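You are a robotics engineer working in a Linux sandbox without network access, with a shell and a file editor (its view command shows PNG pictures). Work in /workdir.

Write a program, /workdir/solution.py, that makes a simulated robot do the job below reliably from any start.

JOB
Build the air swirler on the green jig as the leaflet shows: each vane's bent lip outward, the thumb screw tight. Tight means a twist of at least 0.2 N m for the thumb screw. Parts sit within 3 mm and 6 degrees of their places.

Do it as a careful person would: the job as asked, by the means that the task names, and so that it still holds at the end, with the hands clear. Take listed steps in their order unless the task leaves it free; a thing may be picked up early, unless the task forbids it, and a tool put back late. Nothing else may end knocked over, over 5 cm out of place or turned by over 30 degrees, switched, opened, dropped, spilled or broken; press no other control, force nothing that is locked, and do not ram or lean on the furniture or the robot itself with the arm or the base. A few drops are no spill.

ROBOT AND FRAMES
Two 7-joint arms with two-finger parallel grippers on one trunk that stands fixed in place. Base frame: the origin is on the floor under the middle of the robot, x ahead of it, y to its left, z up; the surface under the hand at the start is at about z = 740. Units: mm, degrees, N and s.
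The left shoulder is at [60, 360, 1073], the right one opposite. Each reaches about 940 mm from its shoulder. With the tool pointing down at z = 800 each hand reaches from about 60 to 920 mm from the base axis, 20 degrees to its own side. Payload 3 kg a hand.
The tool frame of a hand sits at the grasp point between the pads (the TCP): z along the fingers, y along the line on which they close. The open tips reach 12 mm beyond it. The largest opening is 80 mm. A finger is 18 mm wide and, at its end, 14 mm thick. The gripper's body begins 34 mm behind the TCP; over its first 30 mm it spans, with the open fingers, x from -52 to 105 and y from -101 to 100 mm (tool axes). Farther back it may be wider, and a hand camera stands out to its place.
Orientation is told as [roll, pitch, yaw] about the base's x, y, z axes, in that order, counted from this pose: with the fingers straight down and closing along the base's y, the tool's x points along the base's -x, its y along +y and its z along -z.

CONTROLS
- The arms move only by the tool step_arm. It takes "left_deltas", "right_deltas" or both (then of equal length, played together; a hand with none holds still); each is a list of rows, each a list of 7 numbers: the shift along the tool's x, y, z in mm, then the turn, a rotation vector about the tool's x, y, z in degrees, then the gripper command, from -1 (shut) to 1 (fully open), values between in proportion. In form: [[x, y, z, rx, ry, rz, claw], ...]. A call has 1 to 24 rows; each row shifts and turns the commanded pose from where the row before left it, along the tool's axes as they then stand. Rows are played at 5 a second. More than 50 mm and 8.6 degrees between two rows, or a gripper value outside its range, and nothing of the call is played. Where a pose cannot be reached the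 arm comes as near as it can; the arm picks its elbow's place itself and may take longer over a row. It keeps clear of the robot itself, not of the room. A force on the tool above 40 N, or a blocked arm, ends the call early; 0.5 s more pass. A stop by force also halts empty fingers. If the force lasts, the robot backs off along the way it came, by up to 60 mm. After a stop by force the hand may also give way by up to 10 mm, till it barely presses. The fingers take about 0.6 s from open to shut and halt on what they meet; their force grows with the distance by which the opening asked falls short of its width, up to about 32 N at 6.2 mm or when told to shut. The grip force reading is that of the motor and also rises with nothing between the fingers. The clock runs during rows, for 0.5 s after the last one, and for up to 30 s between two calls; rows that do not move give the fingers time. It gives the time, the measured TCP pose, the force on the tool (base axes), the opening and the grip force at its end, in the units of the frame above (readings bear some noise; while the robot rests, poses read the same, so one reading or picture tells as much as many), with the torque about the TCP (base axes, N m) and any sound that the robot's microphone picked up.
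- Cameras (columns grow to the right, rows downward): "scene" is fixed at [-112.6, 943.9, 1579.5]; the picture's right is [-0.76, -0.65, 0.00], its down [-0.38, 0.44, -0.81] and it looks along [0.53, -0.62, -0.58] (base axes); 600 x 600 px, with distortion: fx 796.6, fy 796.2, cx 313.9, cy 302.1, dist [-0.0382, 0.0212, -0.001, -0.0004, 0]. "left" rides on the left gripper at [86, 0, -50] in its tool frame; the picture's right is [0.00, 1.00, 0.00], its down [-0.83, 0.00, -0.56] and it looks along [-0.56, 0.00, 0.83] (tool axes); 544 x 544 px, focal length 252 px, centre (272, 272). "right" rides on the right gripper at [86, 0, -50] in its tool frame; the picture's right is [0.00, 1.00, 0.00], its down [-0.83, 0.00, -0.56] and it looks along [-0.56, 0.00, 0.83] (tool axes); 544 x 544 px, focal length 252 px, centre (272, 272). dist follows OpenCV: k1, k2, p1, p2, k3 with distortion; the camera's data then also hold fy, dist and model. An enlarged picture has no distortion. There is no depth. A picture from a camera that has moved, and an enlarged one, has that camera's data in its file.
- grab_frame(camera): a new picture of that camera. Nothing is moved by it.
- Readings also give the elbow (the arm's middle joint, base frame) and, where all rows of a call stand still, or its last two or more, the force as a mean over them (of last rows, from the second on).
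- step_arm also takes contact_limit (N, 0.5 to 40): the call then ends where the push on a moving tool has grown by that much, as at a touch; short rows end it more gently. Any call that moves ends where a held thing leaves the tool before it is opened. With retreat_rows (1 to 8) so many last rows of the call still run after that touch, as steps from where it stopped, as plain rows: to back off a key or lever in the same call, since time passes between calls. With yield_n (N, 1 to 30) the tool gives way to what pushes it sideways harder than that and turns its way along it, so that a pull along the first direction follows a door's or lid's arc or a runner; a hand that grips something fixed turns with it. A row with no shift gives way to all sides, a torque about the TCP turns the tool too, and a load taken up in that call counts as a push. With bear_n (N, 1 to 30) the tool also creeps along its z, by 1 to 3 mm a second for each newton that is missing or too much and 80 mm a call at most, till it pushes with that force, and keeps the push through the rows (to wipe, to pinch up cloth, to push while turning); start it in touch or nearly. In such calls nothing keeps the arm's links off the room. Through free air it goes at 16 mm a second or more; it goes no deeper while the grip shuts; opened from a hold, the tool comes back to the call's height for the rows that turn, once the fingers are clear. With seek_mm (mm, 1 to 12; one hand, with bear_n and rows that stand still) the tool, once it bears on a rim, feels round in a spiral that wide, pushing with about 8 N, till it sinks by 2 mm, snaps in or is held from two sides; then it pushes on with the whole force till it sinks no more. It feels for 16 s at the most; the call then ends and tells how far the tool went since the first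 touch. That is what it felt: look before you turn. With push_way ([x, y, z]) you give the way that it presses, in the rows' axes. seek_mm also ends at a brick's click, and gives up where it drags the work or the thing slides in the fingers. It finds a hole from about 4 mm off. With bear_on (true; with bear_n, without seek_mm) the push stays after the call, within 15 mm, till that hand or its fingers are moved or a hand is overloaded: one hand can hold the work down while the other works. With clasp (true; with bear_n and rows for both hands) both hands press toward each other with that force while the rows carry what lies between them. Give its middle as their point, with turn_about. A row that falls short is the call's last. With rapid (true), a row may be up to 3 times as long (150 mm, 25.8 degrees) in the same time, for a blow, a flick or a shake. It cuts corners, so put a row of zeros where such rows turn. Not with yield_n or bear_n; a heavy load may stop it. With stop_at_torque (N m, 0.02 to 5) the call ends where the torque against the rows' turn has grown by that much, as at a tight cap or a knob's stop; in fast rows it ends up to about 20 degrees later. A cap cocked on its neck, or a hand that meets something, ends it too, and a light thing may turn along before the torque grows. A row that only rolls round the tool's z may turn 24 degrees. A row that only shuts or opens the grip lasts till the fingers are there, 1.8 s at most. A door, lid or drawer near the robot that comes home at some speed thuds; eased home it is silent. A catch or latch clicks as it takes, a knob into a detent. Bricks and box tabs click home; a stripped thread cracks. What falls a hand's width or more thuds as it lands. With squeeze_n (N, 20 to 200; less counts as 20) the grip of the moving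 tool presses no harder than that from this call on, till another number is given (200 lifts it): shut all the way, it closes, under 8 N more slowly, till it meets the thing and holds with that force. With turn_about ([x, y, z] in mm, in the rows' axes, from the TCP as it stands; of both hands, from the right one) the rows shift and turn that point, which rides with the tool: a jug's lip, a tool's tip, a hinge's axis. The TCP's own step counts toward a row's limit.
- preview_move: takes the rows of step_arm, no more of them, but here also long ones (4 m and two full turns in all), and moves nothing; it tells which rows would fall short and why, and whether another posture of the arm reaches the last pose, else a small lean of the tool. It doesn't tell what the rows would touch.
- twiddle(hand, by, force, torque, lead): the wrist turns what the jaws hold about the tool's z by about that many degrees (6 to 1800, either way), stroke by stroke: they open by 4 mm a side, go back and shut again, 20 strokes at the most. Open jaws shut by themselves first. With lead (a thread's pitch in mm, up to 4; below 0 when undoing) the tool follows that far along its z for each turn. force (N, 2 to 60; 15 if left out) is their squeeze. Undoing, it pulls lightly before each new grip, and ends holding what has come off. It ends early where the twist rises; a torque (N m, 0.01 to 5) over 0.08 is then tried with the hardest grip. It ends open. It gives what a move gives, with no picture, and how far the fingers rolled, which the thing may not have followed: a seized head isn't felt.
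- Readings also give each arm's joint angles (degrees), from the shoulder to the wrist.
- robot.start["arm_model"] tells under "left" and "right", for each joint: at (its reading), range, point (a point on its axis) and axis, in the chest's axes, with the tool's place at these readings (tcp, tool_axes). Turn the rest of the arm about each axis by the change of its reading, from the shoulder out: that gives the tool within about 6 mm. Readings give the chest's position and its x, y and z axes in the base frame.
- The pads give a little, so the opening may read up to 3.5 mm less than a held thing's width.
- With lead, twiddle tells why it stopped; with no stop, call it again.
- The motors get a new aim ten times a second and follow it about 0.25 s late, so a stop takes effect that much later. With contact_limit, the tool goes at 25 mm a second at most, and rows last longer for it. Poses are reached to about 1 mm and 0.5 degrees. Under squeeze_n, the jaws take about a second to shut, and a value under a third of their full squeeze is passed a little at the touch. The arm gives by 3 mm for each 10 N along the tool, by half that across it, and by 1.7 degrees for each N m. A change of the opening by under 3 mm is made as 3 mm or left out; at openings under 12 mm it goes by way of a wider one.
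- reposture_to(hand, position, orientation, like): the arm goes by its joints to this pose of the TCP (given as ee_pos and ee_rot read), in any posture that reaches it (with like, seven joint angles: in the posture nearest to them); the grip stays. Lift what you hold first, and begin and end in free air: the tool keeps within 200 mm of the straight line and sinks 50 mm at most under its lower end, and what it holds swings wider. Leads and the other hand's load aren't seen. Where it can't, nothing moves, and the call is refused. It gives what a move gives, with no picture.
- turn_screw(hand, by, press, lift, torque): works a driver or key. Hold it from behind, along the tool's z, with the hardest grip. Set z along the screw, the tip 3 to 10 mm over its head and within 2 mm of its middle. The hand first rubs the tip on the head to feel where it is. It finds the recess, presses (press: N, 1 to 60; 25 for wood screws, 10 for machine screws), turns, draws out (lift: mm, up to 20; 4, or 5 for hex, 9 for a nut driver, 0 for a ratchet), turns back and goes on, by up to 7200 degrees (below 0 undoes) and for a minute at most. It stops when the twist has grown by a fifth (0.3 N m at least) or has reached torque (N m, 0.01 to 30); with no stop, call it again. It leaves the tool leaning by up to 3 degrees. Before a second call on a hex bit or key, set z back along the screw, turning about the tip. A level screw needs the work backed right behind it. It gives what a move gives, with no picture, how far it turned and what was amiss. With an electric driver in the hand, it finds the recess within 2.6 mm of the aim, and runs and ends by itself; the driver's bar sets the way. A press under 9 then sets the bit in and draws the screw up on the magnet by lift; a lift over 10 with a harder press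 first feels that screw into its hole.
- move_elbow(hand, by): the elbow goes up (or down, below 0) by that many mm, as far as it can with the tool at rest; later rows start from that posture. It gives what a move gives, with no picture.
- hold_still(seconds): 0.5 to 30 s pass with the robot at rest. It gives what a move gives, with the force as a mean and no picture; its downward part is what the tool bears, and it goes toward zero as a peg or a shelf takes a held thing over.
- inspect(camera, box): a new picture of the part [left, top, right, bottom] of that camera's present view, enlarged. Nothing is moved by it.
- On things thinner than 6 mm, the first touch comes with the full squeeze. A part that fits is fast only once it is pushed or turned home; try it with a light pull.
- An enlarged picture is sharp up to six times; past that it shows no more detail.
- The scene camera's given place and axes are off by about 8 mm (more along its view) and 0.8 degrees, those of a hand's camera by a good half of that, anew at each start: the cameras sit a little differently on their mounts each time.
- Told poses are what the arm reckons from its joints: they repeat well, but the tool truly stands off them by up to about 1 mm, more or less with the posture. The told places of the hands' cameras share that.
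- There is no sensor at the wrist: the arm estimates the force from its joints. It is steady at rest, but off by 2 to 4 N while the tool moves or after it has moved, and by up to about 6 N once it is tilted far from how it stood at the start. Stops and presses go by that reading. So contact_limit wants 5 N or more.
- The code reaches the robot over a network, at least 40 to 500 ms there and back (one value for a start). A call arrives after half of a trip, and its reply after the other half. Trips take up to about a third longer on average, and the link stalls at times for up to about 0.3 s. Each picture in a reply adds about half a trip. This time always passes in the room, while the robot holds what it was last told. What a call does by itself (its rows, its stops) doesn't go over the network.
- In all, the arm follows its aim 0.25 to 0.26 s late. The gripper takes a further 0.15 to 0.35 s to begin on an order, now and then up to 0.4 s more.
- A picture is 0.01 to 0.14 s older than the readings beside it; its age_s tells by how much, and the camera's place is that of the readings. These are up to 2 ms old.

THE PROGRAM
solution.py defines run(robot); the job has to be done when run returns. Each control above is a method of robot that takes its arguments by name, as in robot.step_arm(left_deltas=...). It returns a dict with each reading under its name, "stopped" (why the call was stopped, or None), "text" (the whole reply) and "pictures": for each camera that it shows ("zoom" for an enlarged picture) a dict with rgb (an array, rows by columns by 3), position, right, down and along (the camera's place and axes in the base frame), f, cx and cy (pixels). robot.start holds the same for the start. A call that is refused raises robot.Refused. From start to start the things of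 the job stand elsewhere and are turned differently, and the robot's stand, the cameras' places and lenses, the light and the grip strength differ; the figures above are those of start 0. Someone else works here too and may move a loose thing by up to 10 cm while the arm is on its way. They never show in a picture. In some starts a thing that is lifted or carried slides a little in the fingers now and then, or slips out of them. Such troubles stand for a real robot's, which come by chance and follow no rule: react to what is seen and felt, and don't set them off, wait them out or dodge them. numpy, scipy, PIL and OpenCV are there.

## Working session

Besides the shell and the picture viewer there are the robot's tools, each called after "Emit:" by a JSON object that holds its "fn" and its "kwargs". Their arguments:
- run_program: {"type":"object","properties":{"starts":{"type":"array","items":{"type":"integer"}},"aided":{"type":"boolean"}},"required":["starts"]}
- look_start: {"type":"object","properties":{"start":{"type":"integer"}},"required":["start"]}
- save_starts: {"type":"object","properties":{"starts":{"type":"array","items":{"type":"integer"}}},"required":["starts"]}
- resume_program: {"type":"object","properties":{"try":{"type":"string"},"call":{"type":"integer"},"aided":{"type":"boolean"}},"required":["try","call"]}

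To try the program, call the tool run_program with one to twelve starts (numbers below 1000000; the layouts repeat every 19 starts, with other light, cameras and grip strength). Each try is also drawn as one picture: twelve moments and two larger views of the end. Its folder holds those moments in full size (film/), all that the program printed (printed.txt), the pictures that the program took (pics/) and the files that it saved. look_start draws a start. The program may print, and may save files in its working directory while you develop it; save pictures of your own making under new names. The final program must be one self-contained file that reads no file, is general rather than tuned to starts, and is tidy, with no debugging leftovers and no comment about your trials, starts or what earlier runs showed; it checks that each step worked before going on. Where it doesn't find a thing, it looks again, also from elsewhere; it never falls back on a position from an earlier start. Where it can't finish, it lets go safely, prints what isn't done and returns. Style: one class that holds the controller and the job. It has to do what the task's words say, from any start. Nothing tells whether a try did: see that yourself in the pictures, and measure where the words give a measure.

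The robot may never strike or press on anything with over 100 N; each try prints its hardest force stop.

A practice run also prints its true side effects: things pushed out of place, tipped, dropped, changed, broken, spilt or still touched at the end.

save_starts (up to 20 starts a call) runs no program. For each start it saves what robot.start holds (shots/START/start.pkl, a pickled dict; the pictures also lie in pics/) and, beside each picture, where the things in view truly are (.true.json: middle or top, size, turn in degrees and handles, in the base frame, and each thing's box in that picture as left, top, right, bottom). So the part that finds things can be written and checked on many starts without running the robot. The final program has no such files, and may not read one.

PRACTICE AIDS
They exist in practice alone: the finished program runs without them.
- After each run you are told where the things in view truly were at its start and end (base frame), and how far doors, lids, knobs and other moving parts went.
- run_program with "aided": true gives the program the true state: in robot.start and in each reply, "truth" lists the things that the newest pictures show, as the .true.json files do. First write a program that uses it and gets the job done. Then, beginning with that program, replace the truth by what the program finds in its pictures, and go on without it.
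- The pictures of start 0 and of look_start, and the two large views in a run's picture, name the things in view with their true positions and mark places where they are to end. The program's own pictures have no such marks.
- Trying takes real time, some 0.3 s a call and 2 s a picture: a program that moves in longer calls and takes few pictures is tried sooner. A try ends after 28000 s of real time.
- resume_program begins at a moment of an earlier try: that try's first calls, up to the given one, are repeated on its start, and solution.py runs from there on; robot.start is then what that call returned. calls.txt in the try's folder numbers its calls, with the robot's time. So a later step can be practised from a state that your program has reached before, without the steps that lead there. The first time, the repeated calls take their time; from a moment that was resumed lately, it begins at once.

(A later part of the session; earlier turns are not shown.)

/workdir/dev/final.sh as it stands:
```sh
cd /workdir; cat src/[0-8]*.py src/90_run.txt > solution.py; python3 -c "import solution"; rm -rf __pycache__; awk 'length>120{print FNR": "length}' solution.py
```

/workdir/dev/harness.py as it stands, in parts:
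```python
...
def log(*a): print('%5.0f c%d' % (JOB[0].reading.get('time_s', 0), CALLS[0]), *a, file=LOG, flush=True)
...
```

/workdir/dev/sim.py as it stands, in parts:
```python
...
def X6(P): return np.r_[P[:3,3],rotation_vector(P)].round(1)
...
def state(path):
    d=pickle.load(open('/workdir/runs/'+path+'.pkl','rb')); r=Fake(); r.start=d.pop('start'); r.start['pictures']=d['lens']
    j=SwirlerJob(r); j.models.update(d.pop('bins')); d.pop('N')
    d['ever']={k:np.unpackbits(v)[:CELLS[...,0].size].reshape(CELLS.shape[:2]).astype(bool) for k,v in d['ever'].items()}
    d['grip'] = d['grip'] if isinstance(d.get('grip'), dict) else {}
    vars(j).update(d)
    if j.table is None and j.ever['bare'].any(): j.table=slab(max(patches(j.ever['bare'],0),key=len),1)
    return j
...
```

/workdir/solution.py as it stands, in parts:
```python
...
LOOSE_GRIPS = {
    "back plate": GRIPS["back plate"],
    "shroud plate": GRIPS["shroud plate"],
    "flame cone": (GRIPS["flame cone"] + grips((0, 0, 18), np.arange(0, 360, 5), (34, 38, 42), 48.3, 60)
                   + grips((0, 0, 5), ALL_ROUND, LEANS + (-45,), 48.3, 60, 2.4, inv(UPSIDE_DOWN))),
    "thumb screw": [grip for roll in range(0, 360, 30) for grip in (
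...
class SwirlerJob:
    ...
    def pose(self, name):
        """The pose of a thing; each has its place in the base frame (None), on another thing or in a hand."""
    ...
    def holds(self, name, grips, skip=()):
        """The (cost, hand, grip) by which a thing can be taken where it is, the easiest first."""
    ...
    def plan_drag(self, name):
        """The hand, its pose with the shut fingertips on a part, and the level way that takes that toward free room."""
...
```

```bash
cd /workdir/runs; grep -E "^ +[0-9]+ c" 043_start160/log.txt | grep -E "> (locate|take|lay|seat|drag|make|move|set|tigh|lose)|SETB|first|best|force" | cut -c1-135
```

```text
  488 c227 > lose flame cone
  488 c227 > lose thumb screw
  488 c227 first the flame cone is not where it was
  488 c227 > locate flame cone
  503 c236   best v52 flame cone q0.84 [668.4  59.4 820.3] 662.4 63.0 812.4 50.6 -2.0 116.2
  520 c244   best v56 flame cone q0.92 [668.7  59.3 819.8] 662.7 62.9 811.8 50.2 -2.1 116.2
  520 c244 > locate thumb screw
  536 c252   best v60 thumb screw q0.23 [759.  -25.1 804.9] 770.2 -32.8 797.3 44.6 13.0 144.7
  552 c260   best v64 thumb screw q0.23 [759.8 -25.4 803.6] 771.0 -31.7 795.0 49.3 7.2 148.2
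  570 c268   best v68 thumb screw q0.21 [650.1  59.6 850.3] 644.0 47.4 857.6 20.0 45.2 49.8
  588 c276   best v72 thumb screw q0.10 [650.4  69.  815.3] 652.6 84.3 815.3 -0.0 -0.0 -98.2
  605 c284   best v76 thumb screw q0.05 [788.   40.9 832.9] 803.4 40.5 833.9 2.5 176.3 -2.3
  626 c294   best v80 thumb screw q0.58 [792.1 -63.4 751.7] 791.5 -49.0 757.5 -110.9 110.6 11.9
  643 c302   best v84 thumb screw q0.72 [792.7 -63.  750.4] 792.8 -48.3 755.3 56.8 -29.9 -90.7
  643 c302 > take left flame cone grip<1 0 20 h15 l22>
  668 c311 > seat left flame cone shroud plate <0 0 14 h135 l0>
  686 c323 > make_room thumb screw
  686 c323 > move_away thumb screw
  686 c323 > drag thumb screw
  703 c328   call step_arm stopped in row 7 (right hand): the force on the tool changed by as much as was asked; the  | 
  709 c330 > lose thumb screw
  709 c330 > locate thumb screw
  723 c339   best v91 thumb screw q0.60 [791.8 -63.2 750.2] 791.1 -48.4 755.0 44.8 -15.8 -89.1
  742 c347   best v95 thumb screw q0.76 [791.7 -63.  750.4] 791.4 -48.3 755.2 70.3 -44.5 -86.0
  742 c347 > make_room thumb screw
  742 c347 > move_away thumb screw
  742 c347 > drag thumb screw
  758 c351   call step_arm stopped in row 8 (right hand): the force on the tool changed by as much as was asked; the  | 
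  764 c353 > lose thumb screw
  764 c353 > locate thumb screw
  778 c362   best v99 thumb screw q0.63 [783.3 -64.2 750.7] 779.7 -49.7 754.8 13.6 10.6 -75.7
  796 c370   best v103 thumb screw q0.71 [783.5 -64.2 750.8] 779.5 -50.0 755.5 -115.1 93.7 -2.6
  796 c370 > make_room thumb screw
  796 c370 > move_away thumb screw
  796 c370 > drag thumb screw
  813 c374   call step_arm stopped in row 8 (right hand): the force on the tool changed by as much as was asked; the  | 
  819 c376 > lose thumb screw
  819 c376 > locate thumb screw
  834 c385   best v107 thumb screw q0.67 [775.2 -69.2 751.6] 770.0 -55.4 756.5 45.3 -8.5 -72.2
  853 c393   best v111 thumb screw q0.70 [775.9 -68.7 750.7] 770.5 -55.0 755.5 45.5 -8.4 -71.3
  853 c393 > make_room thumb screw
  853 c393 > move_away thumb screw
  853 c393 > drag thumb screw
  868 c397   call step_arm stopped in row 5 (right hand): the force on the tool changed by as much as was asked; the  | 
  875 c399 > lose thumb screw
  875 c399 > locate thumb screw
  889 c408   best v115 thumb screw q0.60 [782.9 -76.9 750.3] 776.6 -63.3 754.1 107.8 -57.4 -54.4
  908 c416   best v119 thumb screw q0.76 [782.8 -76.9 750.6] 776.0 -63.9 755.4 111.0 -53.0 -56.1
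  908 c416 > make_room thumb screw
  908 c416 > move_away thumb screw
  908 c416 > drag thumb screw
  924 c420   call step_arm stopped in row 8 (right hand): the force on the tool changed by as much as was asked; the  | 
  931 c422 > lose thumb screw
  931 c422 > locate thumb screw
  945 c431   best v123 thumb screw q0.70 [780.3 -78.9 751.3] 772.4 -66.4 755.8 83.2 -29.0 -58.9
  962 c439   best v127 thumb screw q0.69 [780.3 -78.4 750.3] 772.2 -66.1 755.1 84.1 -27.4 -58.5
  962 c439 > make_room thumb screw
  962 c439 > move_away thumb screw
  962 c439 > drag thumb screw
  978 c443   call step_arm stopped in row 6 (right hand): the force on the tool changed by as much as was asked; the  | 
  985 c445 > lose thumb screw
  985 c445 > locate thumb screw
  999 c454   best v131 thumb screw q0.74 [771.  -86.  750.8] 762.6 -74.0 755.7 -67.8 52.6 -31.2
 1017 c462   best v135 thumb screw q0.72 [770.7 -85.8 750.6] 762.1 -74.0 755.6 -67.8 51.8 -30.2
 1017 c462 > take right thumb screw grip<-2 -3 0 h-37 l90>
 1040 c471   call step_arm stopped in row 8 (right hand): the force on the tool changed by as much as was asked; the  | 
 1042 c472 > lose thumb screw
 1042 c472 SETBACK the fingers did not get hold of the thumb screw
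 1043 c473 > locate thumb screw
 1060 c482   best v140 thumb screw q0.70 [770.9 -86.3 751.1] 762.6 -74.2 755.8 -68.1 52.4 -31.6
 1077 c490   best v144 thumb screw q0.75 [770.9 -85.8 750.6] 762.2 -74.0 755.6 -67.8 51.8 -29.8
 1077 c490 > take right thumb screw grip<-2 -3 0 h-37 l90>
 1102 c499 > lay right thumb screw <470 -30 754 h-45 l90>
 1112 c503   call step_arm stopped in row 10 (right hand): the force on the tool changed by as much as was asked; the | 
 1117 c506 > take right thumb screw grip<-2 0 2 h-0 l45>
 1131 c514 > seat right thumb screw flame cone <0 0 36 h150 l90>
 1152 c525 > tighten
```

```bash
cd /workdir/dev; cat > s17.py <<'EOF'
from sim import *
name='thumb screw'
for run in ('039_start153','039_start161'):
    S=sorted(glob.glob('/workdir/runs/%s/s*.pkl'%run),key=lambda p:int(p.split('/s')[-1][:-4])); j=state(S[-1][14:-4])
    P=j.pose(name); print(run,X6(P),P[:3,0].round(2),len(list(j.holds(name,LOOSE_GRIPS[name]))),bool(j.plan_drag(name)))
    for k in ('comb','jig','back plate','flame cone','block','leaflet'): print('  ',k,j.pose(k)[:2,3].round(),end='')
    print()
EOF
OMP_NUM_THREADS=1 python3 s17.py; cd ..; sh dev/final.sh; wc -l solution.py
```

```text
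039_start153 [ 753.5   69.9  756.3    4.1 -107.2   32.7] [-0.38  0.22  0.9 ] 0 True
   comb [492. -78.]   jig [652. 118.]   back plate [690. 298.]   flame cone [ 762. -225.]   block [ 721. -151.]   leaflet [863.  55.]
039_start161 [ 580.6 -118.7  755.6 -160.5   -3.3   26.8] [ 0.95  0.09 -0.31] 0 True
   comb [ 740. -195.]   jig [752.  18.]   back plate [567.  98.]   flame cone [ 586. -310.]   block [ 821. -251.]   leaflet [908.  51.]
2002 solution.py
```

```bash
cd /workdir/runs; grep -E "best|fit v[45]" 039_start153/log.txt | tail -7 | cut -c1-140; python3 - <<'EOF'
import cv2,numpy as np,re
ns=[int(m) for m in re.findall(r'best v(\d+)',open('039_start153/log.txt').read())]; print(ns)
ims=[cv2.resize(cv2.imread('039_start153/v%03d.jpg'%n),(400,400)) for k in ns[-2:] for n in range(k,k+4)]
cv2.imwrite('../pics/a.png',np.vstack([np.hstack(ims[:4]),np.hstack(ims[4:])]))
EOF
```

```text
  237 c127   best v37 thumb screw q0.67 [744.9  67.4 767.5] 754.8 69.3 755.6 62.4 -82.6 120.7
  253 c135   best v41 thumb screw q0.49 [743.7  73.3 766.9] 754.1 69.6 756.0 28.5 -92.0 99.0
  266 c139   fit v45 thumb screw q0.33 d 2.3 1.7 -0.6 -1.4 1.3 -0.3 <751 71 756 h159 l81>
  286 c150   best v46 thumb screw q0.64 [748.5  72.8 769.6] 754.1 69.4 755.6 4.5 -106.6 32.3
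  302 c158   best v50 thumb screw q0.50 [747.7  73.3 770.3] 753.5 69.9 756.3 4.1 -107.2 32.7
[37, 41, 46, 50]
```

View /workdir/pics/a.png

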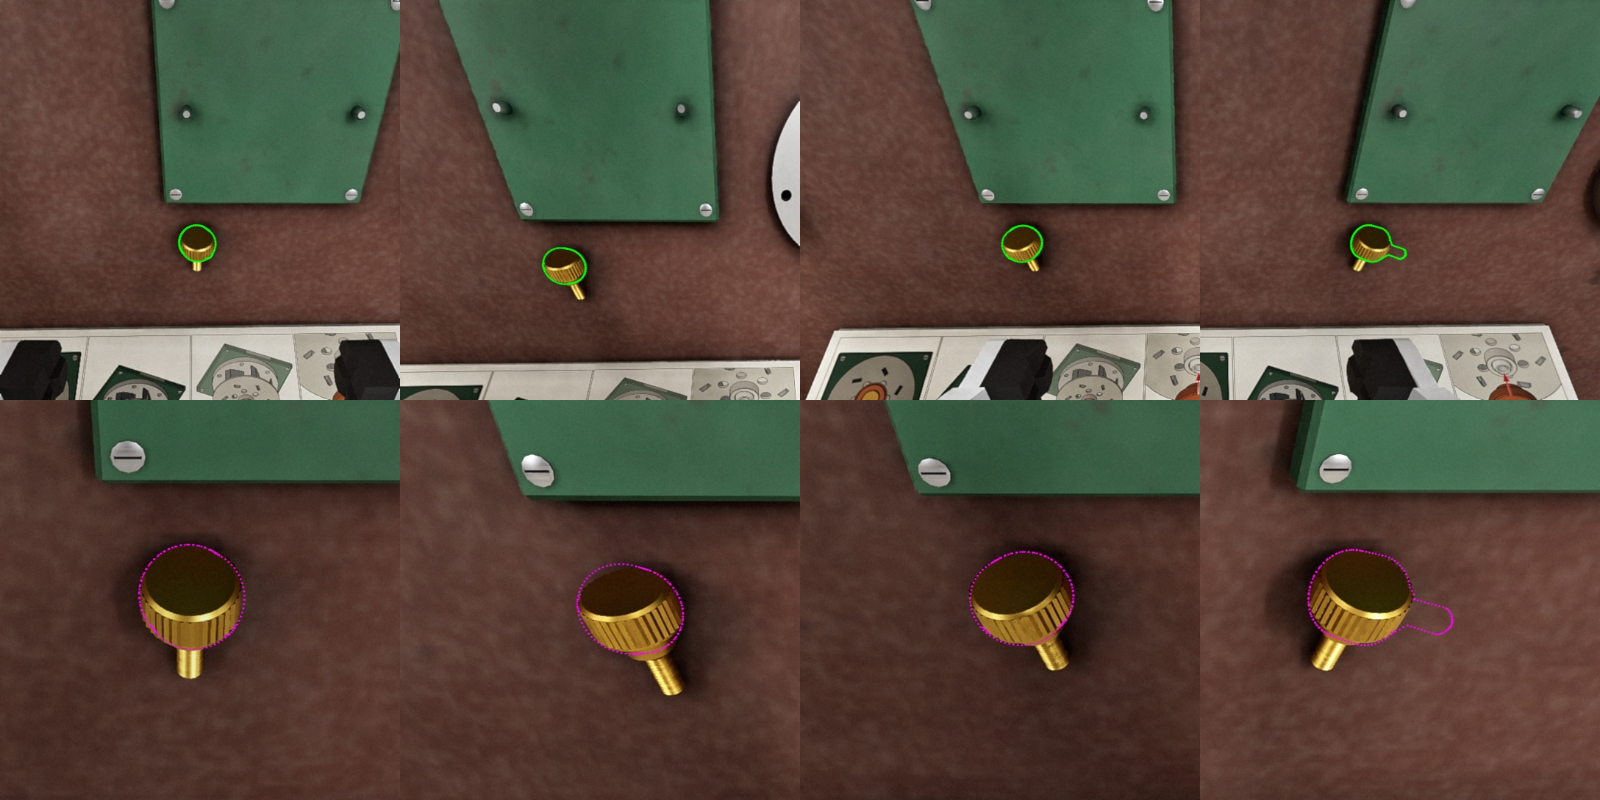

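```bash
cd /workdir; wc -l src/*; cat src/18_locate.py
```

```text
    82 src/00_head.py
   146 src/05_shapes.py
    88 src/10_models.py
    92 src/12_grips.py
   148 src/15_vision.py
    96 src/17_survey.py
   214 src/18_locate.py
   153 src/20_motion.py
    23 src/25_pictures.py
   231 src/30_world.py
   438 src/40_handling.py
   287 src/50_job.py
     4 src/90_run.txt
  2002 total


# -------------------------------------------------------------------- things in any pose

COLOURS = {"flame cone": "orange", "thumb screw": "yellow"}


def covered(view, solids, margin=0):
    """The mask of the pixels that (solid, pose) pairs cover."""
    mask = np.zeros(view.rgb.shape[:2], "u1")
    for part, pose in solids:
        points = placed(pose, part.points)
        if placed(inv(view.camera), points)[:, 2].max() > 20:
            pixels = np.clip(project(view, points), -4000, 4000)
            cv2.fillConvexPoly(mask, cv2.convexHull(np.round(16 * pixels).astype("i4")), 1, shift=4)
    return cv2.dilate(mask, np.ones((2 * margin + 1,) * 2, "u1")) > 0


def facing(view, part):
    """The mask of the pixels whose rays meet a solid."""
    size = len(view.rgb)
    rays = unit(corners(range(size), range(size), [view.f]) - [*view.centre, 0])
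    return crosses([part], placed(view.camera, 2000 * rays), view.camera[:3, 3]).reshape(size, size).T


def solids_of(things, flat):
    """The (solid, pose) pairs of those things that are flat grounds for a part to lie on, or else of the others."""
    return [(part, pose) for model, pose in things for part in model.solids if model is not MODELS["jig"]
            and flat == (model.radius > 65 and np.ptp(placed(pose, part.points)[:, 2]) < 13)]


def evidence(view, name, things, margin=2):
    """For each pixel: 1 if it has a part's colour, -1 if not, and 0 where the known things leave that open."""
    rgb = cv2.GaussianBlur(view.rgb.astype("f4"), (0, 0), 1.2)
    like = colours(rgb)[COLOURS.get(name, "grey")]
    brightness, warmth = rgb.mean(-1), np.log((rgb[..., 0] + 8) / (rgb[..., 2] + 8))
    hidden = covered(view, solids_of(things, flat=False), margin)
    image = np.where(like, 1, -1).astype("f4")
    if name in COLOURS:
        large = covered(view, solids_of([thing for thing in things if thing[0].radius > 112], flat=False), 8)
        return image * ~large * (like | ~hidden)
    for ground in solids_of(things, flat=True):
        ground = covered(view, [ground], 3) & like & ~hidden
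        if name in VANES and ground.sum() > 200:
            level = np.percentile(brightness[ground], 80)
            dark = (0.63 - brightness[ground] / level) * 7
            cool = (np.median(warmth[ground & (brightness >= level)]) + 0.05 - warmth[ground]) * 20
            image[ground] = np.clip(np.clip(cool, dark - 1.3, dark), -1, 1)
        else:
            image[ground] = 0
    return image * ~hidden


def edge_gaps(view):
    """For six directions, one under the other: how many pixels away an edge that no known thing explains runs so.

    Where known things hide the table this is not a number.
    """
    grey = 96 * np.log(cv2.GaussianBlur(view.rgb, (0, 0), 1.0).mean(-1) + 20)
    slopes = [cv2.Sobel(grey, -1, *axis).astype("i2") for axis in ((1, 0), (0, 1))]
    hidden = covered(view, solids_of(view.around, flat=False), 2)
    edges = cv2.Canny(*slopes, 22, 45, L2gradient=True) * (view.on_table & ~hidden)
    for model, pose in view.around:
        marks = seen_edges(view, model, pose) if model.radius > 65 else np.zeros((0, 9))
        ends = project(view, marks[:, None, :3] + [[-2.5], [2.5]] * marks[:, None, 3:6])
        cv2.polylines(edges, list(np.round(ends).astype("i4")), False, 0, 5)
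    along = np.degrees(np.arctan2(slopes[1], slopes[0])) + 90
    others = [(edges == 0) | (np.abs(wrapped(along - 30 * k, 180)) > 22) for k in range(6)]
    return np.vstack([np.where(hidden, np.nan, cv2.distanceTransform(mask.astype("u1"), cv2.DIST_L2, 3))
                      for mask in others])


def height_map(things):
    """For each cell of the table, the height of the known thing that stands there."""
    heights = np.full(CELLS.shape[:2], TABLE, "f4")
    solids = [placed(pose, part.points) for model, pose in things for part in model.solids]
    for points in sorted(solids, key=lambda points: points[:, 2].max()):
        if points[:, 2].min() < TABLE + 80:
            cells = np.round((points - CELLS[0, 0])[:, 1::-1] / CELL).astype("i4")
            cv2.fillConvexPoly(heights, cv2.convexHull(cells), points[:, 2].max())
    return cv2.erode(heights, np.ones((2, 2)))


def buried(heights, points):
    """Which of the points (tries by samples) lie under the tops of a height map."""
    return sampled(heights, (points - CELLS[0, 0])[..., 1::-1] / CELL)[..., 0] > points[..., 2] + 1.5


def in_poses(poses, points):
    return points @ poses[:, :3, :3].transpose(0, 2, 1) + poses[:, None, :3, 3]


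def cover(view, image, skin_points, normals, poses):
    """For each pose, the image summed over the area that a surface then shows to the camera."""
    points = in_poses(poses, skin_points)
    facing_eye = np.sum(normals @ poses[:, :3, :3].transpose(0, 2, 1) * unit(view.camera[:3, 3] - points), axis=-1)
    return np.sum(np.maximum(0, facing_eye) * sampled(image, project(view, points))[..., 0], axis=1)


def traced(view, images, edges, poses):
    """For each pose, the mean over edge samples of that one of six stacked images that goes with their direction."""
    pixels, ahead = [project(view, in_poses(poses, edges[:, :3] + step * edges[:, 3:6])) for step in (0, 1)]
    direction = np.round(np.arctan2(*(ahead - pixels).T[::-1]).T * 6 / np.pi) % 6
    pixels = np.clip(pixels, 0, len(view.rgb) - 1)
    pixels[..., 1] += direction * len(view.rgb)
    return sampled(images, pixels)[..., 0].mean(1)


def poses_from(rotations, origins):
    poses = np.tile(np.eye(4), (len(origins), 1, 1))
    poses[:, :3, :3], poses[:, :3, 3] = rotations.as_matrix(), origins
    return poses


def rough_poses(views, name, model, centre, radius):
    """Poses near a point in which a part best explains the colours and edges of several views, the best first."""
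    images = [evidence(view, name, view.around) * view.on_table for view in views]
    sizes = [pixel_size(view, [centre]) for view in views]
    gaps = [edge_gaps(view) * size for view, size in zip(views, sizes)]
    heights = height_map(views[0].around)

    def blurred(blur):
        return [cv2.GaussianBlur(image, (0, 0), blur * model.radius / size) for image, size in zip(images, sizes)]

    across = np.arange(-radius, radius + 1, 6.0)
    grid = corners(centre[0] + across, centre[1] + across, TABLE + np.arange(3, 100, 6.0)).reshape(len(across), -1, 3)
    votes = sum(sampled(image, project(view, grid))[..., 0] for view, image in zip(views, blurred(0.25)))
    votes[buried(heights, grid)] = -math.inf
    spots = []
    for _ in range(3):
        spots.append(grid.reshape(-1, 3)[votes.argmax()])
        votes[norm(grid - spots[-1], axis=-1) < 1.2 * model.radius] = -math.inf
    points, normals = facets(model.solids, 320)
    points, normals = points - model.middle, 4 * normals / norm(normals, axis=1).sum()
    edges = carried(shift(*-model.middle), model.marks[::max(1, len(model.marks) // 90)])
    turns = np.vstack([(Rotation.from_euler("z", yaw, degrees=True) * Rotation.create_group("O")).as_quat()
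                       for yaw in (0, 45)])
    poses = poses_from(Rotation.from_quat(np.tile(turns, (3, 1))), np.repeat(spots, len(turns), axis=0))
    random, far = np.random.default_rng(0), np.mean([norm(centre - view.camera[:3, 3]) for view in views])
    for keep, size, rounds in ((144, 0.16, 6), (60, 0.1, 12), (24, 0.05, 14), (12, 0.025, 10)):
        soft, poses, step = blurred(max(0.04, size / 2)), poses[:keep], size * model.radius
        near = [np.nan_to_num(np.exp(-(gap / step) ** 2) - 0.3).astype("f4") for gap in gaps]
        for _ in range(rounds):
            moves = random.normal(size=(len(poses) * 10, 6)) * (np.arange(len(poses) * 10) % 10 / 9)[:, None]
            tries = np.repeat(poses, 10, axis=0) @ poses_from(Rotation.from_rotvec(1.6 * size * moves[:, 3:]),
                                                              step * moves[:, :3])
            scores = -2 * len(views) * buried(heights, in_poses(tries, points[::3])).mean(1)
            for view, image, lines in zip(views, soft, near):
                scale = (far / norm(tries[:, :3, 3] - view.camera[:3, 3], axis=1)) ** 2
                scores += scale * cover(view, image, points, normals, tries)
                if name != "thumb screw":
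                    scores += 1.5 * traced(view, lines, edges, tries)
            scores = scores.reshape(-1, 10)
            poses = tries[np.arange(len(poses)) * 10 + scores.argmax(1)][np.argsort(-scores.max(1))]
    return poses @ shift(*-model.middle)


def mismatch(model, first, second):
    """How far apart two poses of a thing are, in mm and in degrees."""
    error = inv(first) @ second
    if model.axis is None:
        return norm(error[:3, 3]), norm(rotation_vector(error))
    return norm(error[:3, 3]), angle_between(error[:3, model.axis], np.eye(3)[model.axis])


def rested(name, pose, things, angle, reach):
    """The nearest pose in which a part rests squarely on the table or on a thing, if one is that near; else None."""
    model = MODELS["vane" if name in VANES else name]
    if name == "thumb screw":
        pose = pose @ turn(x=math.degrees(math.atan2(-pose[2, 1], pose[2, 2])))
    middle, found = placed(pose, model.middle), [(1.0, None)]
    tops = [(placed(where, other.solids[0].points)[:, 2].max(), other.solids[0], where) for other, where in things]
    floors = [TABLE] + [top for top, part, where in tops
                        if distance(part, placed(inv(where), [[*middle[:2], top - 1]]))[0] < 0]
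    for rest, floor in itertools.product(RESTS[name], floors):
        level = pose @ inv(rest)
        resting = turn(z=heading(level)) @ rest
        way = middle - placed(resting, model.middle)
        found.append((max(abs(way[2] - floor) / reach, angle_between(level[:3, 2], [0, 0, 1]) / angle),
                      shift(*way[:2], floor) @ resting))
    return min(found, key=lambda option: option[0])[1]


def best_pose(views, name, model, centre, radius, hints=()):
    """The pose, however turned, in which several views show a thing near a point; and how well it fits them."""
    around, sights, starts = views[0].around, [(view, model) for view in views], list(hints)
    rough = rough_poses(views, name, model, centre, radius)
    for pose in rough:
        if all(sum(mismatch(model, pose, other)) > 7 for other in starts):
            starts.append(pose)
    if name in VANES:
        middle = shift(3.8, 2, 17.8)
        starts += [rough[0] @ middle @ turn(*flip) @ inv(middle) for flip in 180 * np.eye(3)]

    def judged(pose):
        points = placed(pose, model.points)
        depths = [distance(part, placed(inv(where), points)) for other, where in around for part in other.solids]
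        inside = np.mean(np.min([points[:, 2] - TABLE, *depths], axis=0) < -2)
        fits = [refine([(view, model)], pose, [0.5] * 3 + [0.2] * 3, (0.8, 0.5, 0.4), view.around) for view in views]
        return (1 - 2 * inside) * np.mean([quality for _, quality in fits])

    found = []
    for pose in starts:
        if "plate" in name:
            pose = pose if pose[2, 2] > 0 else pose @ turn(x=180)
            spun = [refine(sights, pose @ turn(z=spin), [8] * 6, (5, 3, 2, 1), around) for spin in range(0, 60, 10)]
            pose, _ = max(spun, key=lambda fit: fit[1])
        pose, _ = refine(sights, pose, [4, 4, 4, 8, 8, 8], (3, 2.5, 2, 1.4, 1, 0.7, 0.5, 0.4), around)
        found.append((pose, judged(pose)))
        pose = rested(name, pose, around, *((30, 10) if name in VANES else (90, 40)))
        if pose is not None:
            pose, _ = refine(sights, pose, [4, 4, 0.05, 0.05, 0.05, 8], (3, 2, 1.4, 1, 0.7, 0.5), around)
            found.append((pose, judged(pose) + 0.05))
    return max(found, key=lambda fit: fit[1])
```

```bash
cd /workdir; cat src/30_world.py; cat dev/sim.py; cat dev/s17.py
```

```text
    # ---------------------------------------------------------------- what stands where

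    def pose(self, name):
        """The pose of a thing; each has its place in the base frame (None), on another thing or in a hand."""
        if name is None:
            return np.eye(4)
        if name in HANDS:
            return self.tool(name)
        base, relative = self.place[name]
        return self.pose(base) @ relative

    def put(self, name, base, pose):
        self.place[name] = base, inv(self.pose(base)) @ pose

    def update(self, name, seen):
        """Moves a thing's known pose level to where it was seen."""
        known = self.pose(name)
        about = shift(*known[:3, 3])
        level = shift(*(seen - known)[:2, 3]) @ about @ turn(z=heading(seen @ inv(known))) @ inv(about)
        self.put(name, self.place[name][0], level @ known)

    def lose(self, name):
        """Forgets a thing's place, and that of what it bears, and notes where to search."""
        for rider in self.on(name):
            self.lose(rider)
        self.lost[name] = self.pose(name)
        del self.place[name]

    def on(self, base):
        return [name for name, (under, _) in self.place.items() if under == base]

    def things(self, *skip):
        return [(self.models[name], self.pose(name)) for name in self.place if name not in skip]

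    def free_seats(self, name):
        """The (base, pose on it) pairs where a part can go now."""
        taken = [self.place[other] for other in VANES if other != name and other in self.place]
        return [(base, relative) for base, relative in SEATS[name]
                if base in ("jig", "comb") or base in self.place and self.place[base][0] is not None
                if not any(base == under and norm((relative - slot)[:3, 3]) < 1 for under, slot in taken)]

    def clear(self, points, things, margin, floor=TABLE):
        """Whether points keep that far from the table and the things."""
        if points[:, 2].min() < floor + margin:
            return False
        for model, pose in things:
            near = points[norm(points - placed(pose, model.middle), axis=1) < model.radius + margin]
            if len(near) and any(distance(part, placed(inv(pose), near)).min() < margin for part in model.solids):
                return False
        return True

    def free_spots(self, near, radius, *skip):
        """Points on the table with bare room all round, the nearest first."""
        bare = ndimage.distance_transform_edt(self.ever["bare"])[::15, ::15] * CELL > radius
        room = np.vstack([ring(size, 3, 24) for size in np.linspace(0, radius + 10, 6)])
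        things = self.things(*skip)
        spots = sorted(CELLS[::15, ::15][bare] - [0, 0, 6], key=lambda spot: norm(spot[:2] - near[:2]))
        return (spot for spot in spots if self.clear(room + spot, things, 2.5))

    # ---------------------------------------------------------------- seeing

    def in_the_way(self, view, name):
        """All that may hide a thing in a picture."""
        other = OTHER[view.hand]
        return self.things(name) + [(gripper(round(view.opening)).in_view, view.tool),
                                    (gripper(round(self.opening(other))).in_view, self.tool(other))]

    def fit(self, view, name, start, spread, span=0.0, swing=0.0, step=2.0, plane=None, axes=np.eye(4)):
        """The pose near start at which a thing fits a picture best, and how well it does."""
        model, around = self.models[name], self.in_the_way(view, name)
        if span or swing:
            plane = shift(*start[:3, 3]) if plane is None else plane
            start = sweep(view, model, start, plane, span, swing, step, around)
        return refine([(view, model)], start, spread, around=around, axes=axes)

    def convincing(self, name, quality):
        """Whether a fit shows a thing; less is asked if it has been missed repeatedly, as some views are poor."""
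        least = 0.45 if name in VANES + ["thumb screw"] else 0.82 if name == "comb" else 0.6
        return quality > least - 0.12 * np.clip(self.misses[name] - 1, 0, 2)

    def sighting(self, view, name, span=5.0, swing=4.0):
        """Where a picture shows a thing that should stand as before, or None."""
        swing *= name != "flame cone"
        pose, quality = self.fit(view, name, self.pose(name), [4, 4, 0.8, 0.3, 0.3, 3], span, swing, 1.5)
        if not self.convincing(name, quality):
            return None
        self.update(name, pose)
        return pose

    def close_up(self, hand, *names, margin=8.0):
        points = np.vstack([placed(self.pose(name), self.models[name].points) for name in names])
        return self.zoom(hand, (points[:, None] + corners(*[[-margin, margin]] * 2, [0])).reshape(-1, 3))

    def calibrate(self, hand):
        """Finds how the hand's camera really sits, from close pictures of the fingers."""
        for pitch in (25, 0, 40):
            self.travel(hand, shift(420, self.arm[hand].side * 440, HIGH) @ turn(y=pitch) @ DOWN)
            views = []
            for opening, spans in ((3, [(-22, 22)]), (80, [(-64, -36), (36, 64)])):
                self.set_opening(hand, opening)
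                views += [self.zoom(hand, placed(self.tool(hand), corners([-9, 9], span, [-16, 16]))) for span in spans]
            mount, quality = find_mount(views)
            if quality > 0.8:
                self.mount[hand] = mount
                return
        raise RuntimeError(f"the {hand} camera could not be calibrated")

    def identify(self, hand, name, guess):
        """Checks a guess in a close picture and notes the thing's place if it is right."""
        model = self.models[name]
        if name == "leaflet":
            view = self.zoom(hand, placed(guess, corners([-20, 60], [-240, 240], [0, 60])))
        else:
            size = norm(model.points[:, :2], axis=1).max() + (40 if name == "comb" else 14)
            view = self.zoom(hand, placed(guess, np.vstack([ring(size, 0, 12), ring(size / 2, 45, 4)])))
        span, swing, step = {"leaflet": (36, 3, 3), "jig": (12, 8, 2), "comb": (45, 10, 3), "block": (24, 45, 3),
                             "flame cone": (20, 0, 2), "thumb screw": (24, 180, 3)}.get(name, (12, 30, 2))
        pose, quality = self.fit(view, name, guess, [5, 5, 0.8, 0.3, 0.3, 4], span, swing, step)
        if quality < {"leaflet": 0.8, "thumb screw": 0.5, "comb": 0.4}.get(name, 0.65):
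            return False
        self.put(name, None, guess)
        self.update(name, pose)
        return name != "comb" or self.confirm_comb(view)

    def confirm_comb(self, view):
        """Fits the comb again with its vanes in it, turned the way that their lips point; True if it is there."""
        comb, fits = self.pose("comb"), []
        for spin in (0, 180):
            self.put("comb", None, comb @ turn(z=spin))
            if self.sighting(view, "comb", 9, 2) is not None:
                scores = [self.fit(view, name, self.pose(name), [0.5] * 6)[1] for name in self.on("comb")]
                if np.mean(scores + [0.5]) > 0.4:
                    fits.append((sum(scores), self.pose("comb")))
        self.put("comb", None, max(fits, key=lambda fit: fit[0])[1] if fits else OUT_OF_SIGHT)
        return bool(fits)

    def look_out(self, hand, pose, names):
        """Looks over the table from a pose; gives those of the things that it didn't find."""
        self.travel_open(hand, pose, 80)
        mask = colour_map(self.snap(hand))
        for kind in self.ever:
            self.ever[kind] |= mask[kind]
        return [name for name in names
                if not any(self.vacant(guess) and self.identify(hand, name, guess) for guess in guesses(name, mask))]

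    def vacant(self, pose):
        """Whether no large thing is known to stand there."""
        point = [[*pose[:2, 3], TABLE + 1.5]]
        return all(distance(model.solids[0], placed(inv(where), point))[0] > 0
                   for model, where in self.things("jig") if model.radius > 50)

    def survey(self):
        """Finds the table's extent and what stands on it; a part that doesn't show is left to the closer search."""
        missing = ["leaflet", "jig", "back plate", "shroud plate", "comb", "flame cone", "thumb screw", "block"]
        self.place = {"comb": (None, OUT_OF_SIGHT), **{name: ("comb", slot) for name, slot in zip(VANES, COMB_SLOTS)}}
        for hand, pose in LOOKOUTS:
            missing = self.look_out(hand, pose, missing)
        self.table = slab(max(patches(self.ever["bare"], 0), key=len), 1)
        for cells in patches((self.ever["blue"] | self.ever["yellow"]) & ~self.ever["bare"], 6000):
            name = f"bin {len(self.place)}"
            self.models[name] = shape([slab(cells, 125)], grain=60)
            self.put(name, None, np.eye(4))
        for hand, pose in MORE_LOOKOUTS:
            if set(missing) - {"block"} and self.reaches(hand, pose):
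                missing = self.look_out(hand, pose, missing)
        if "jig" in missing:
            raise RuntimeError("the jig was not found")
        self.lost = {name: self.pose("jig") for name in missing if name in SEATS}
        self.checked |= {"survey", "comb"} - set(missing)

    def find_comb(self):
        """Searches the table for the comb when it isn't where it was, from nearby first."""
        last = self.pose("comb")
        lookouts = sorted(LOOKOUTS + MORE_LOOKOUTS,
                          key=lambda lookout: norm((placed(lookout[1], [-40, 0, 0]) - last[:3, 3])[:2]))
        self.put("comb", None, OUT_OF_SIGHT)
        for hand, pose in lookouts:
            if self.reaches(hand, pose) and not self.look_out(hand, pose, ["comb"]):
                self.checked.add("comb")
                return
        self.put("comb", None, last)
        self.misses["comb"] += 1
        raise RuntimeError("the comb was not found")

    def views_round(self, name, centre, radius):
        """Pictures of a round patch from several sides, by the hand that reaches it best."""
        things, points = self.things(), gripper(80).points
        stands = [shift(*centre[:2], TABLE) @ pose for pose in VIEWPOINTS]
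        fine = {hand: [self.reaches(hand, pose, 8) and self.clear(placed(pose, points), things, 15) for pose in stands]
                for hand in HANDS}
        hand = max(HANDS, key=lambda hand: (fine[hand][:4].count(True), sum(fine[hand]), -self.tool(hand)[2, 3]))
        views = []
        for pose in list(itertools.compress(stands, fine[hand]))[:4]:
            self.travel_open(hand, pose, 80)
            views.append(self.zoom(hand, np.vstack([ring(radius, z, 12) for z in (-15, 15)]) + centre))
            views[-1].around, views[-1].on_table = self.in_the_way(views[-1], name), facing(views[-1], self.table)
        return views

    def locate(self, name):
        """Finds a lost part wherever and however it lies, searching outward from where it was last."""
        model, last = self.models[name], self.lost[name]
        below = np.r_[placed(last, model.middle)[:2], TABLE + 20]
        low, high = self.table.points.min(0) + 100, self.table.points.max(0) - 100
        further = sorted(corners(np.linspace(low[0], 820, 3), np.linspace(low[1], high[1], 6), below[2:]),
                         key=lambda centre: norm(centre - below))
        seats = [self.pose(base) @ seat for base, seat in self.free_seats(name)]
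        seats = {tuple(pose[:3, 3].round()): pose for pose in seats}
        for centre in [below, below, *further]:
            hints = [last] + [pose for point, pose in seats.items() if norm(point[:2] - centre[:2]) < 90]
            for radius, search in ((140, 126), (model.radius + 22, 18)):
                views = self.views_round(name, centre, radius)
                pose, quality = best_pose(views, name, model, centre, search, hints) if len(views) > 1 else (None, 0)
                if quality < 0.3:
                    break
                centre, hints = placed(pose, model.middle), [pose]
            if quality > (0.6 if "plate" in name else 0.45):
                del self.lost[name]
                return self.settle(name, pose)
        raise RuntimeError(f"the {name} was not found")

    def settle(self, name, pose):
        """Notes a part's place: in a seat if it sits in one, else loose."""
        model = self.models[name]
        for base, relative in self.free_seats(name):
            apart, turned = mismatch(model, self.pose(base) @ relative, pose)
            if apart < 2.8 and turned < (20 if base == "comb" else 5.5):
                self.place[name] = base, relative
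                return
        resting = rested(name, pose, self.things(name), 4, 2.5)
        self.put(name, None, pose if resting is None else resting)
"""offline import of the whole program, and loading of dumped states"""
import sys, pickle, glob, re, json, time
_src=''.join(open(f).read() for f in sorted(glob.glob('/workdir/src/[0-8]*.py')))
open('/tmp/prog.py','w').write(_src); exec(compile(_src,'/tmp/prog.py','exec'))
np.set_printoptions(suppress=True,linewidth=200)
def X6(P): return np.r_[P[:3,3],rotation_vector(P)].round(1)
def P6(x): return shift(*x[:3])@turn(*x[3:6])
class Fake:
    Refused=RuntimeError
def state(path):
    d=pickle.load(open('/workdir/runs/'+path+'.pkl','rb')); r=Fake(); r.start=d.pop('start'); r.start['pictures']=d['lens']
    j=SwirlerJob(r); j.models.update(d.pop('bins')); d.pop('N')
    d['ever']={k:np.unpackbits(v)[:CELLS[...,0].size].reshape(CELLS.shape[:2]).astype(bool) for k,v in d['ever'].items()}
    d['grip'] = d['grip'] if isinstance(d.get('grip'), dict) else {}
    vars(j).update(d)
    if j.table is None and j.ever['bare'].any(): j.table=slab(max(patches(j.ever['bare'],0),key=len),1)
    return j
def load(path):
    d,r=pickle.load(open('/workdir/runs/'+path+'.pkl','rb')); v=SimpleNamespace(**d); v.read=r; v.cache={}; return v
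def draw(im,v,E,col=(0,255,0),k=1):
    for p in project(v,E[:,:3]): cv2.circle(im,tuple(np.round(((p+.5)*k-.5)*16).astype(int).tolist()),12,col,-1,cv2.LINE_AA,4)
    return im
def tile(ims,cols,out='/workdir/pics/a.png',size=None):
    if size: ims=[cv2.resize(i,(size,int(size*i.shape[0]/i.shape[1])),interpolation=cv2.INTER_AREA if size<i.shape[1] else cv2.INTER_CUBIC) for i in ims]
    h=max(i.shape[0] for i in ims); w=max(i.shape[1] for i in ims)
    o=np.zeros((h*((len(ims)+cols-1)//cols),w*cols,3),'u1')
    for k,i in enumerate(ims): o[h*(k//cols):h*(k//cols)+i.shape[0],w*(k%cols):w*(k%cols)+i.shape[1]]=i if i.ndim==3 else i[...,None]
    cv2.imwrite(out,o[...,::-1])
def case(run,n,name,count=4):
    """the job and the views of a search that began with view n"""
    S=sorted(glob.glob('/workdir/runs/%s/s*.pkl'%run),key=lambda p:int(p.split('/s')[-1][:-4])); j=state(S[-1][14:-4]); V=[]
    for k in range(n,n+count):
        v=load('%s/v%03d'%(run,k)); j.place=dict(v.read['place']); j.reading=v.read['read']; v.around=j.in_the_way(v,name); v.on_table=facing(v,j.table); V.append(v)
    return j,V
from sim import *
name='thumb screw'
for run in ('039_start153','039_start161'):
    S=sorted(glob.glob('/workdir/runs/%s/s*.pkl'%run),key=lambda p:int(p.split('/s')[-1][:-4])); j=state(S[-1][14:-4])
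    P=j.pose(name); print(run,X6(P),P[:3,0].round(2),len(list(j.holds(name,LOOSE_GRIPS[name]))),bool(j.plan_drag(name)))
    for k in ('comb','jig','back plate','flame cone','block','leaflet'): print('  ',k,j.pose(k)[:2,3].round(),end='')
    print()
```

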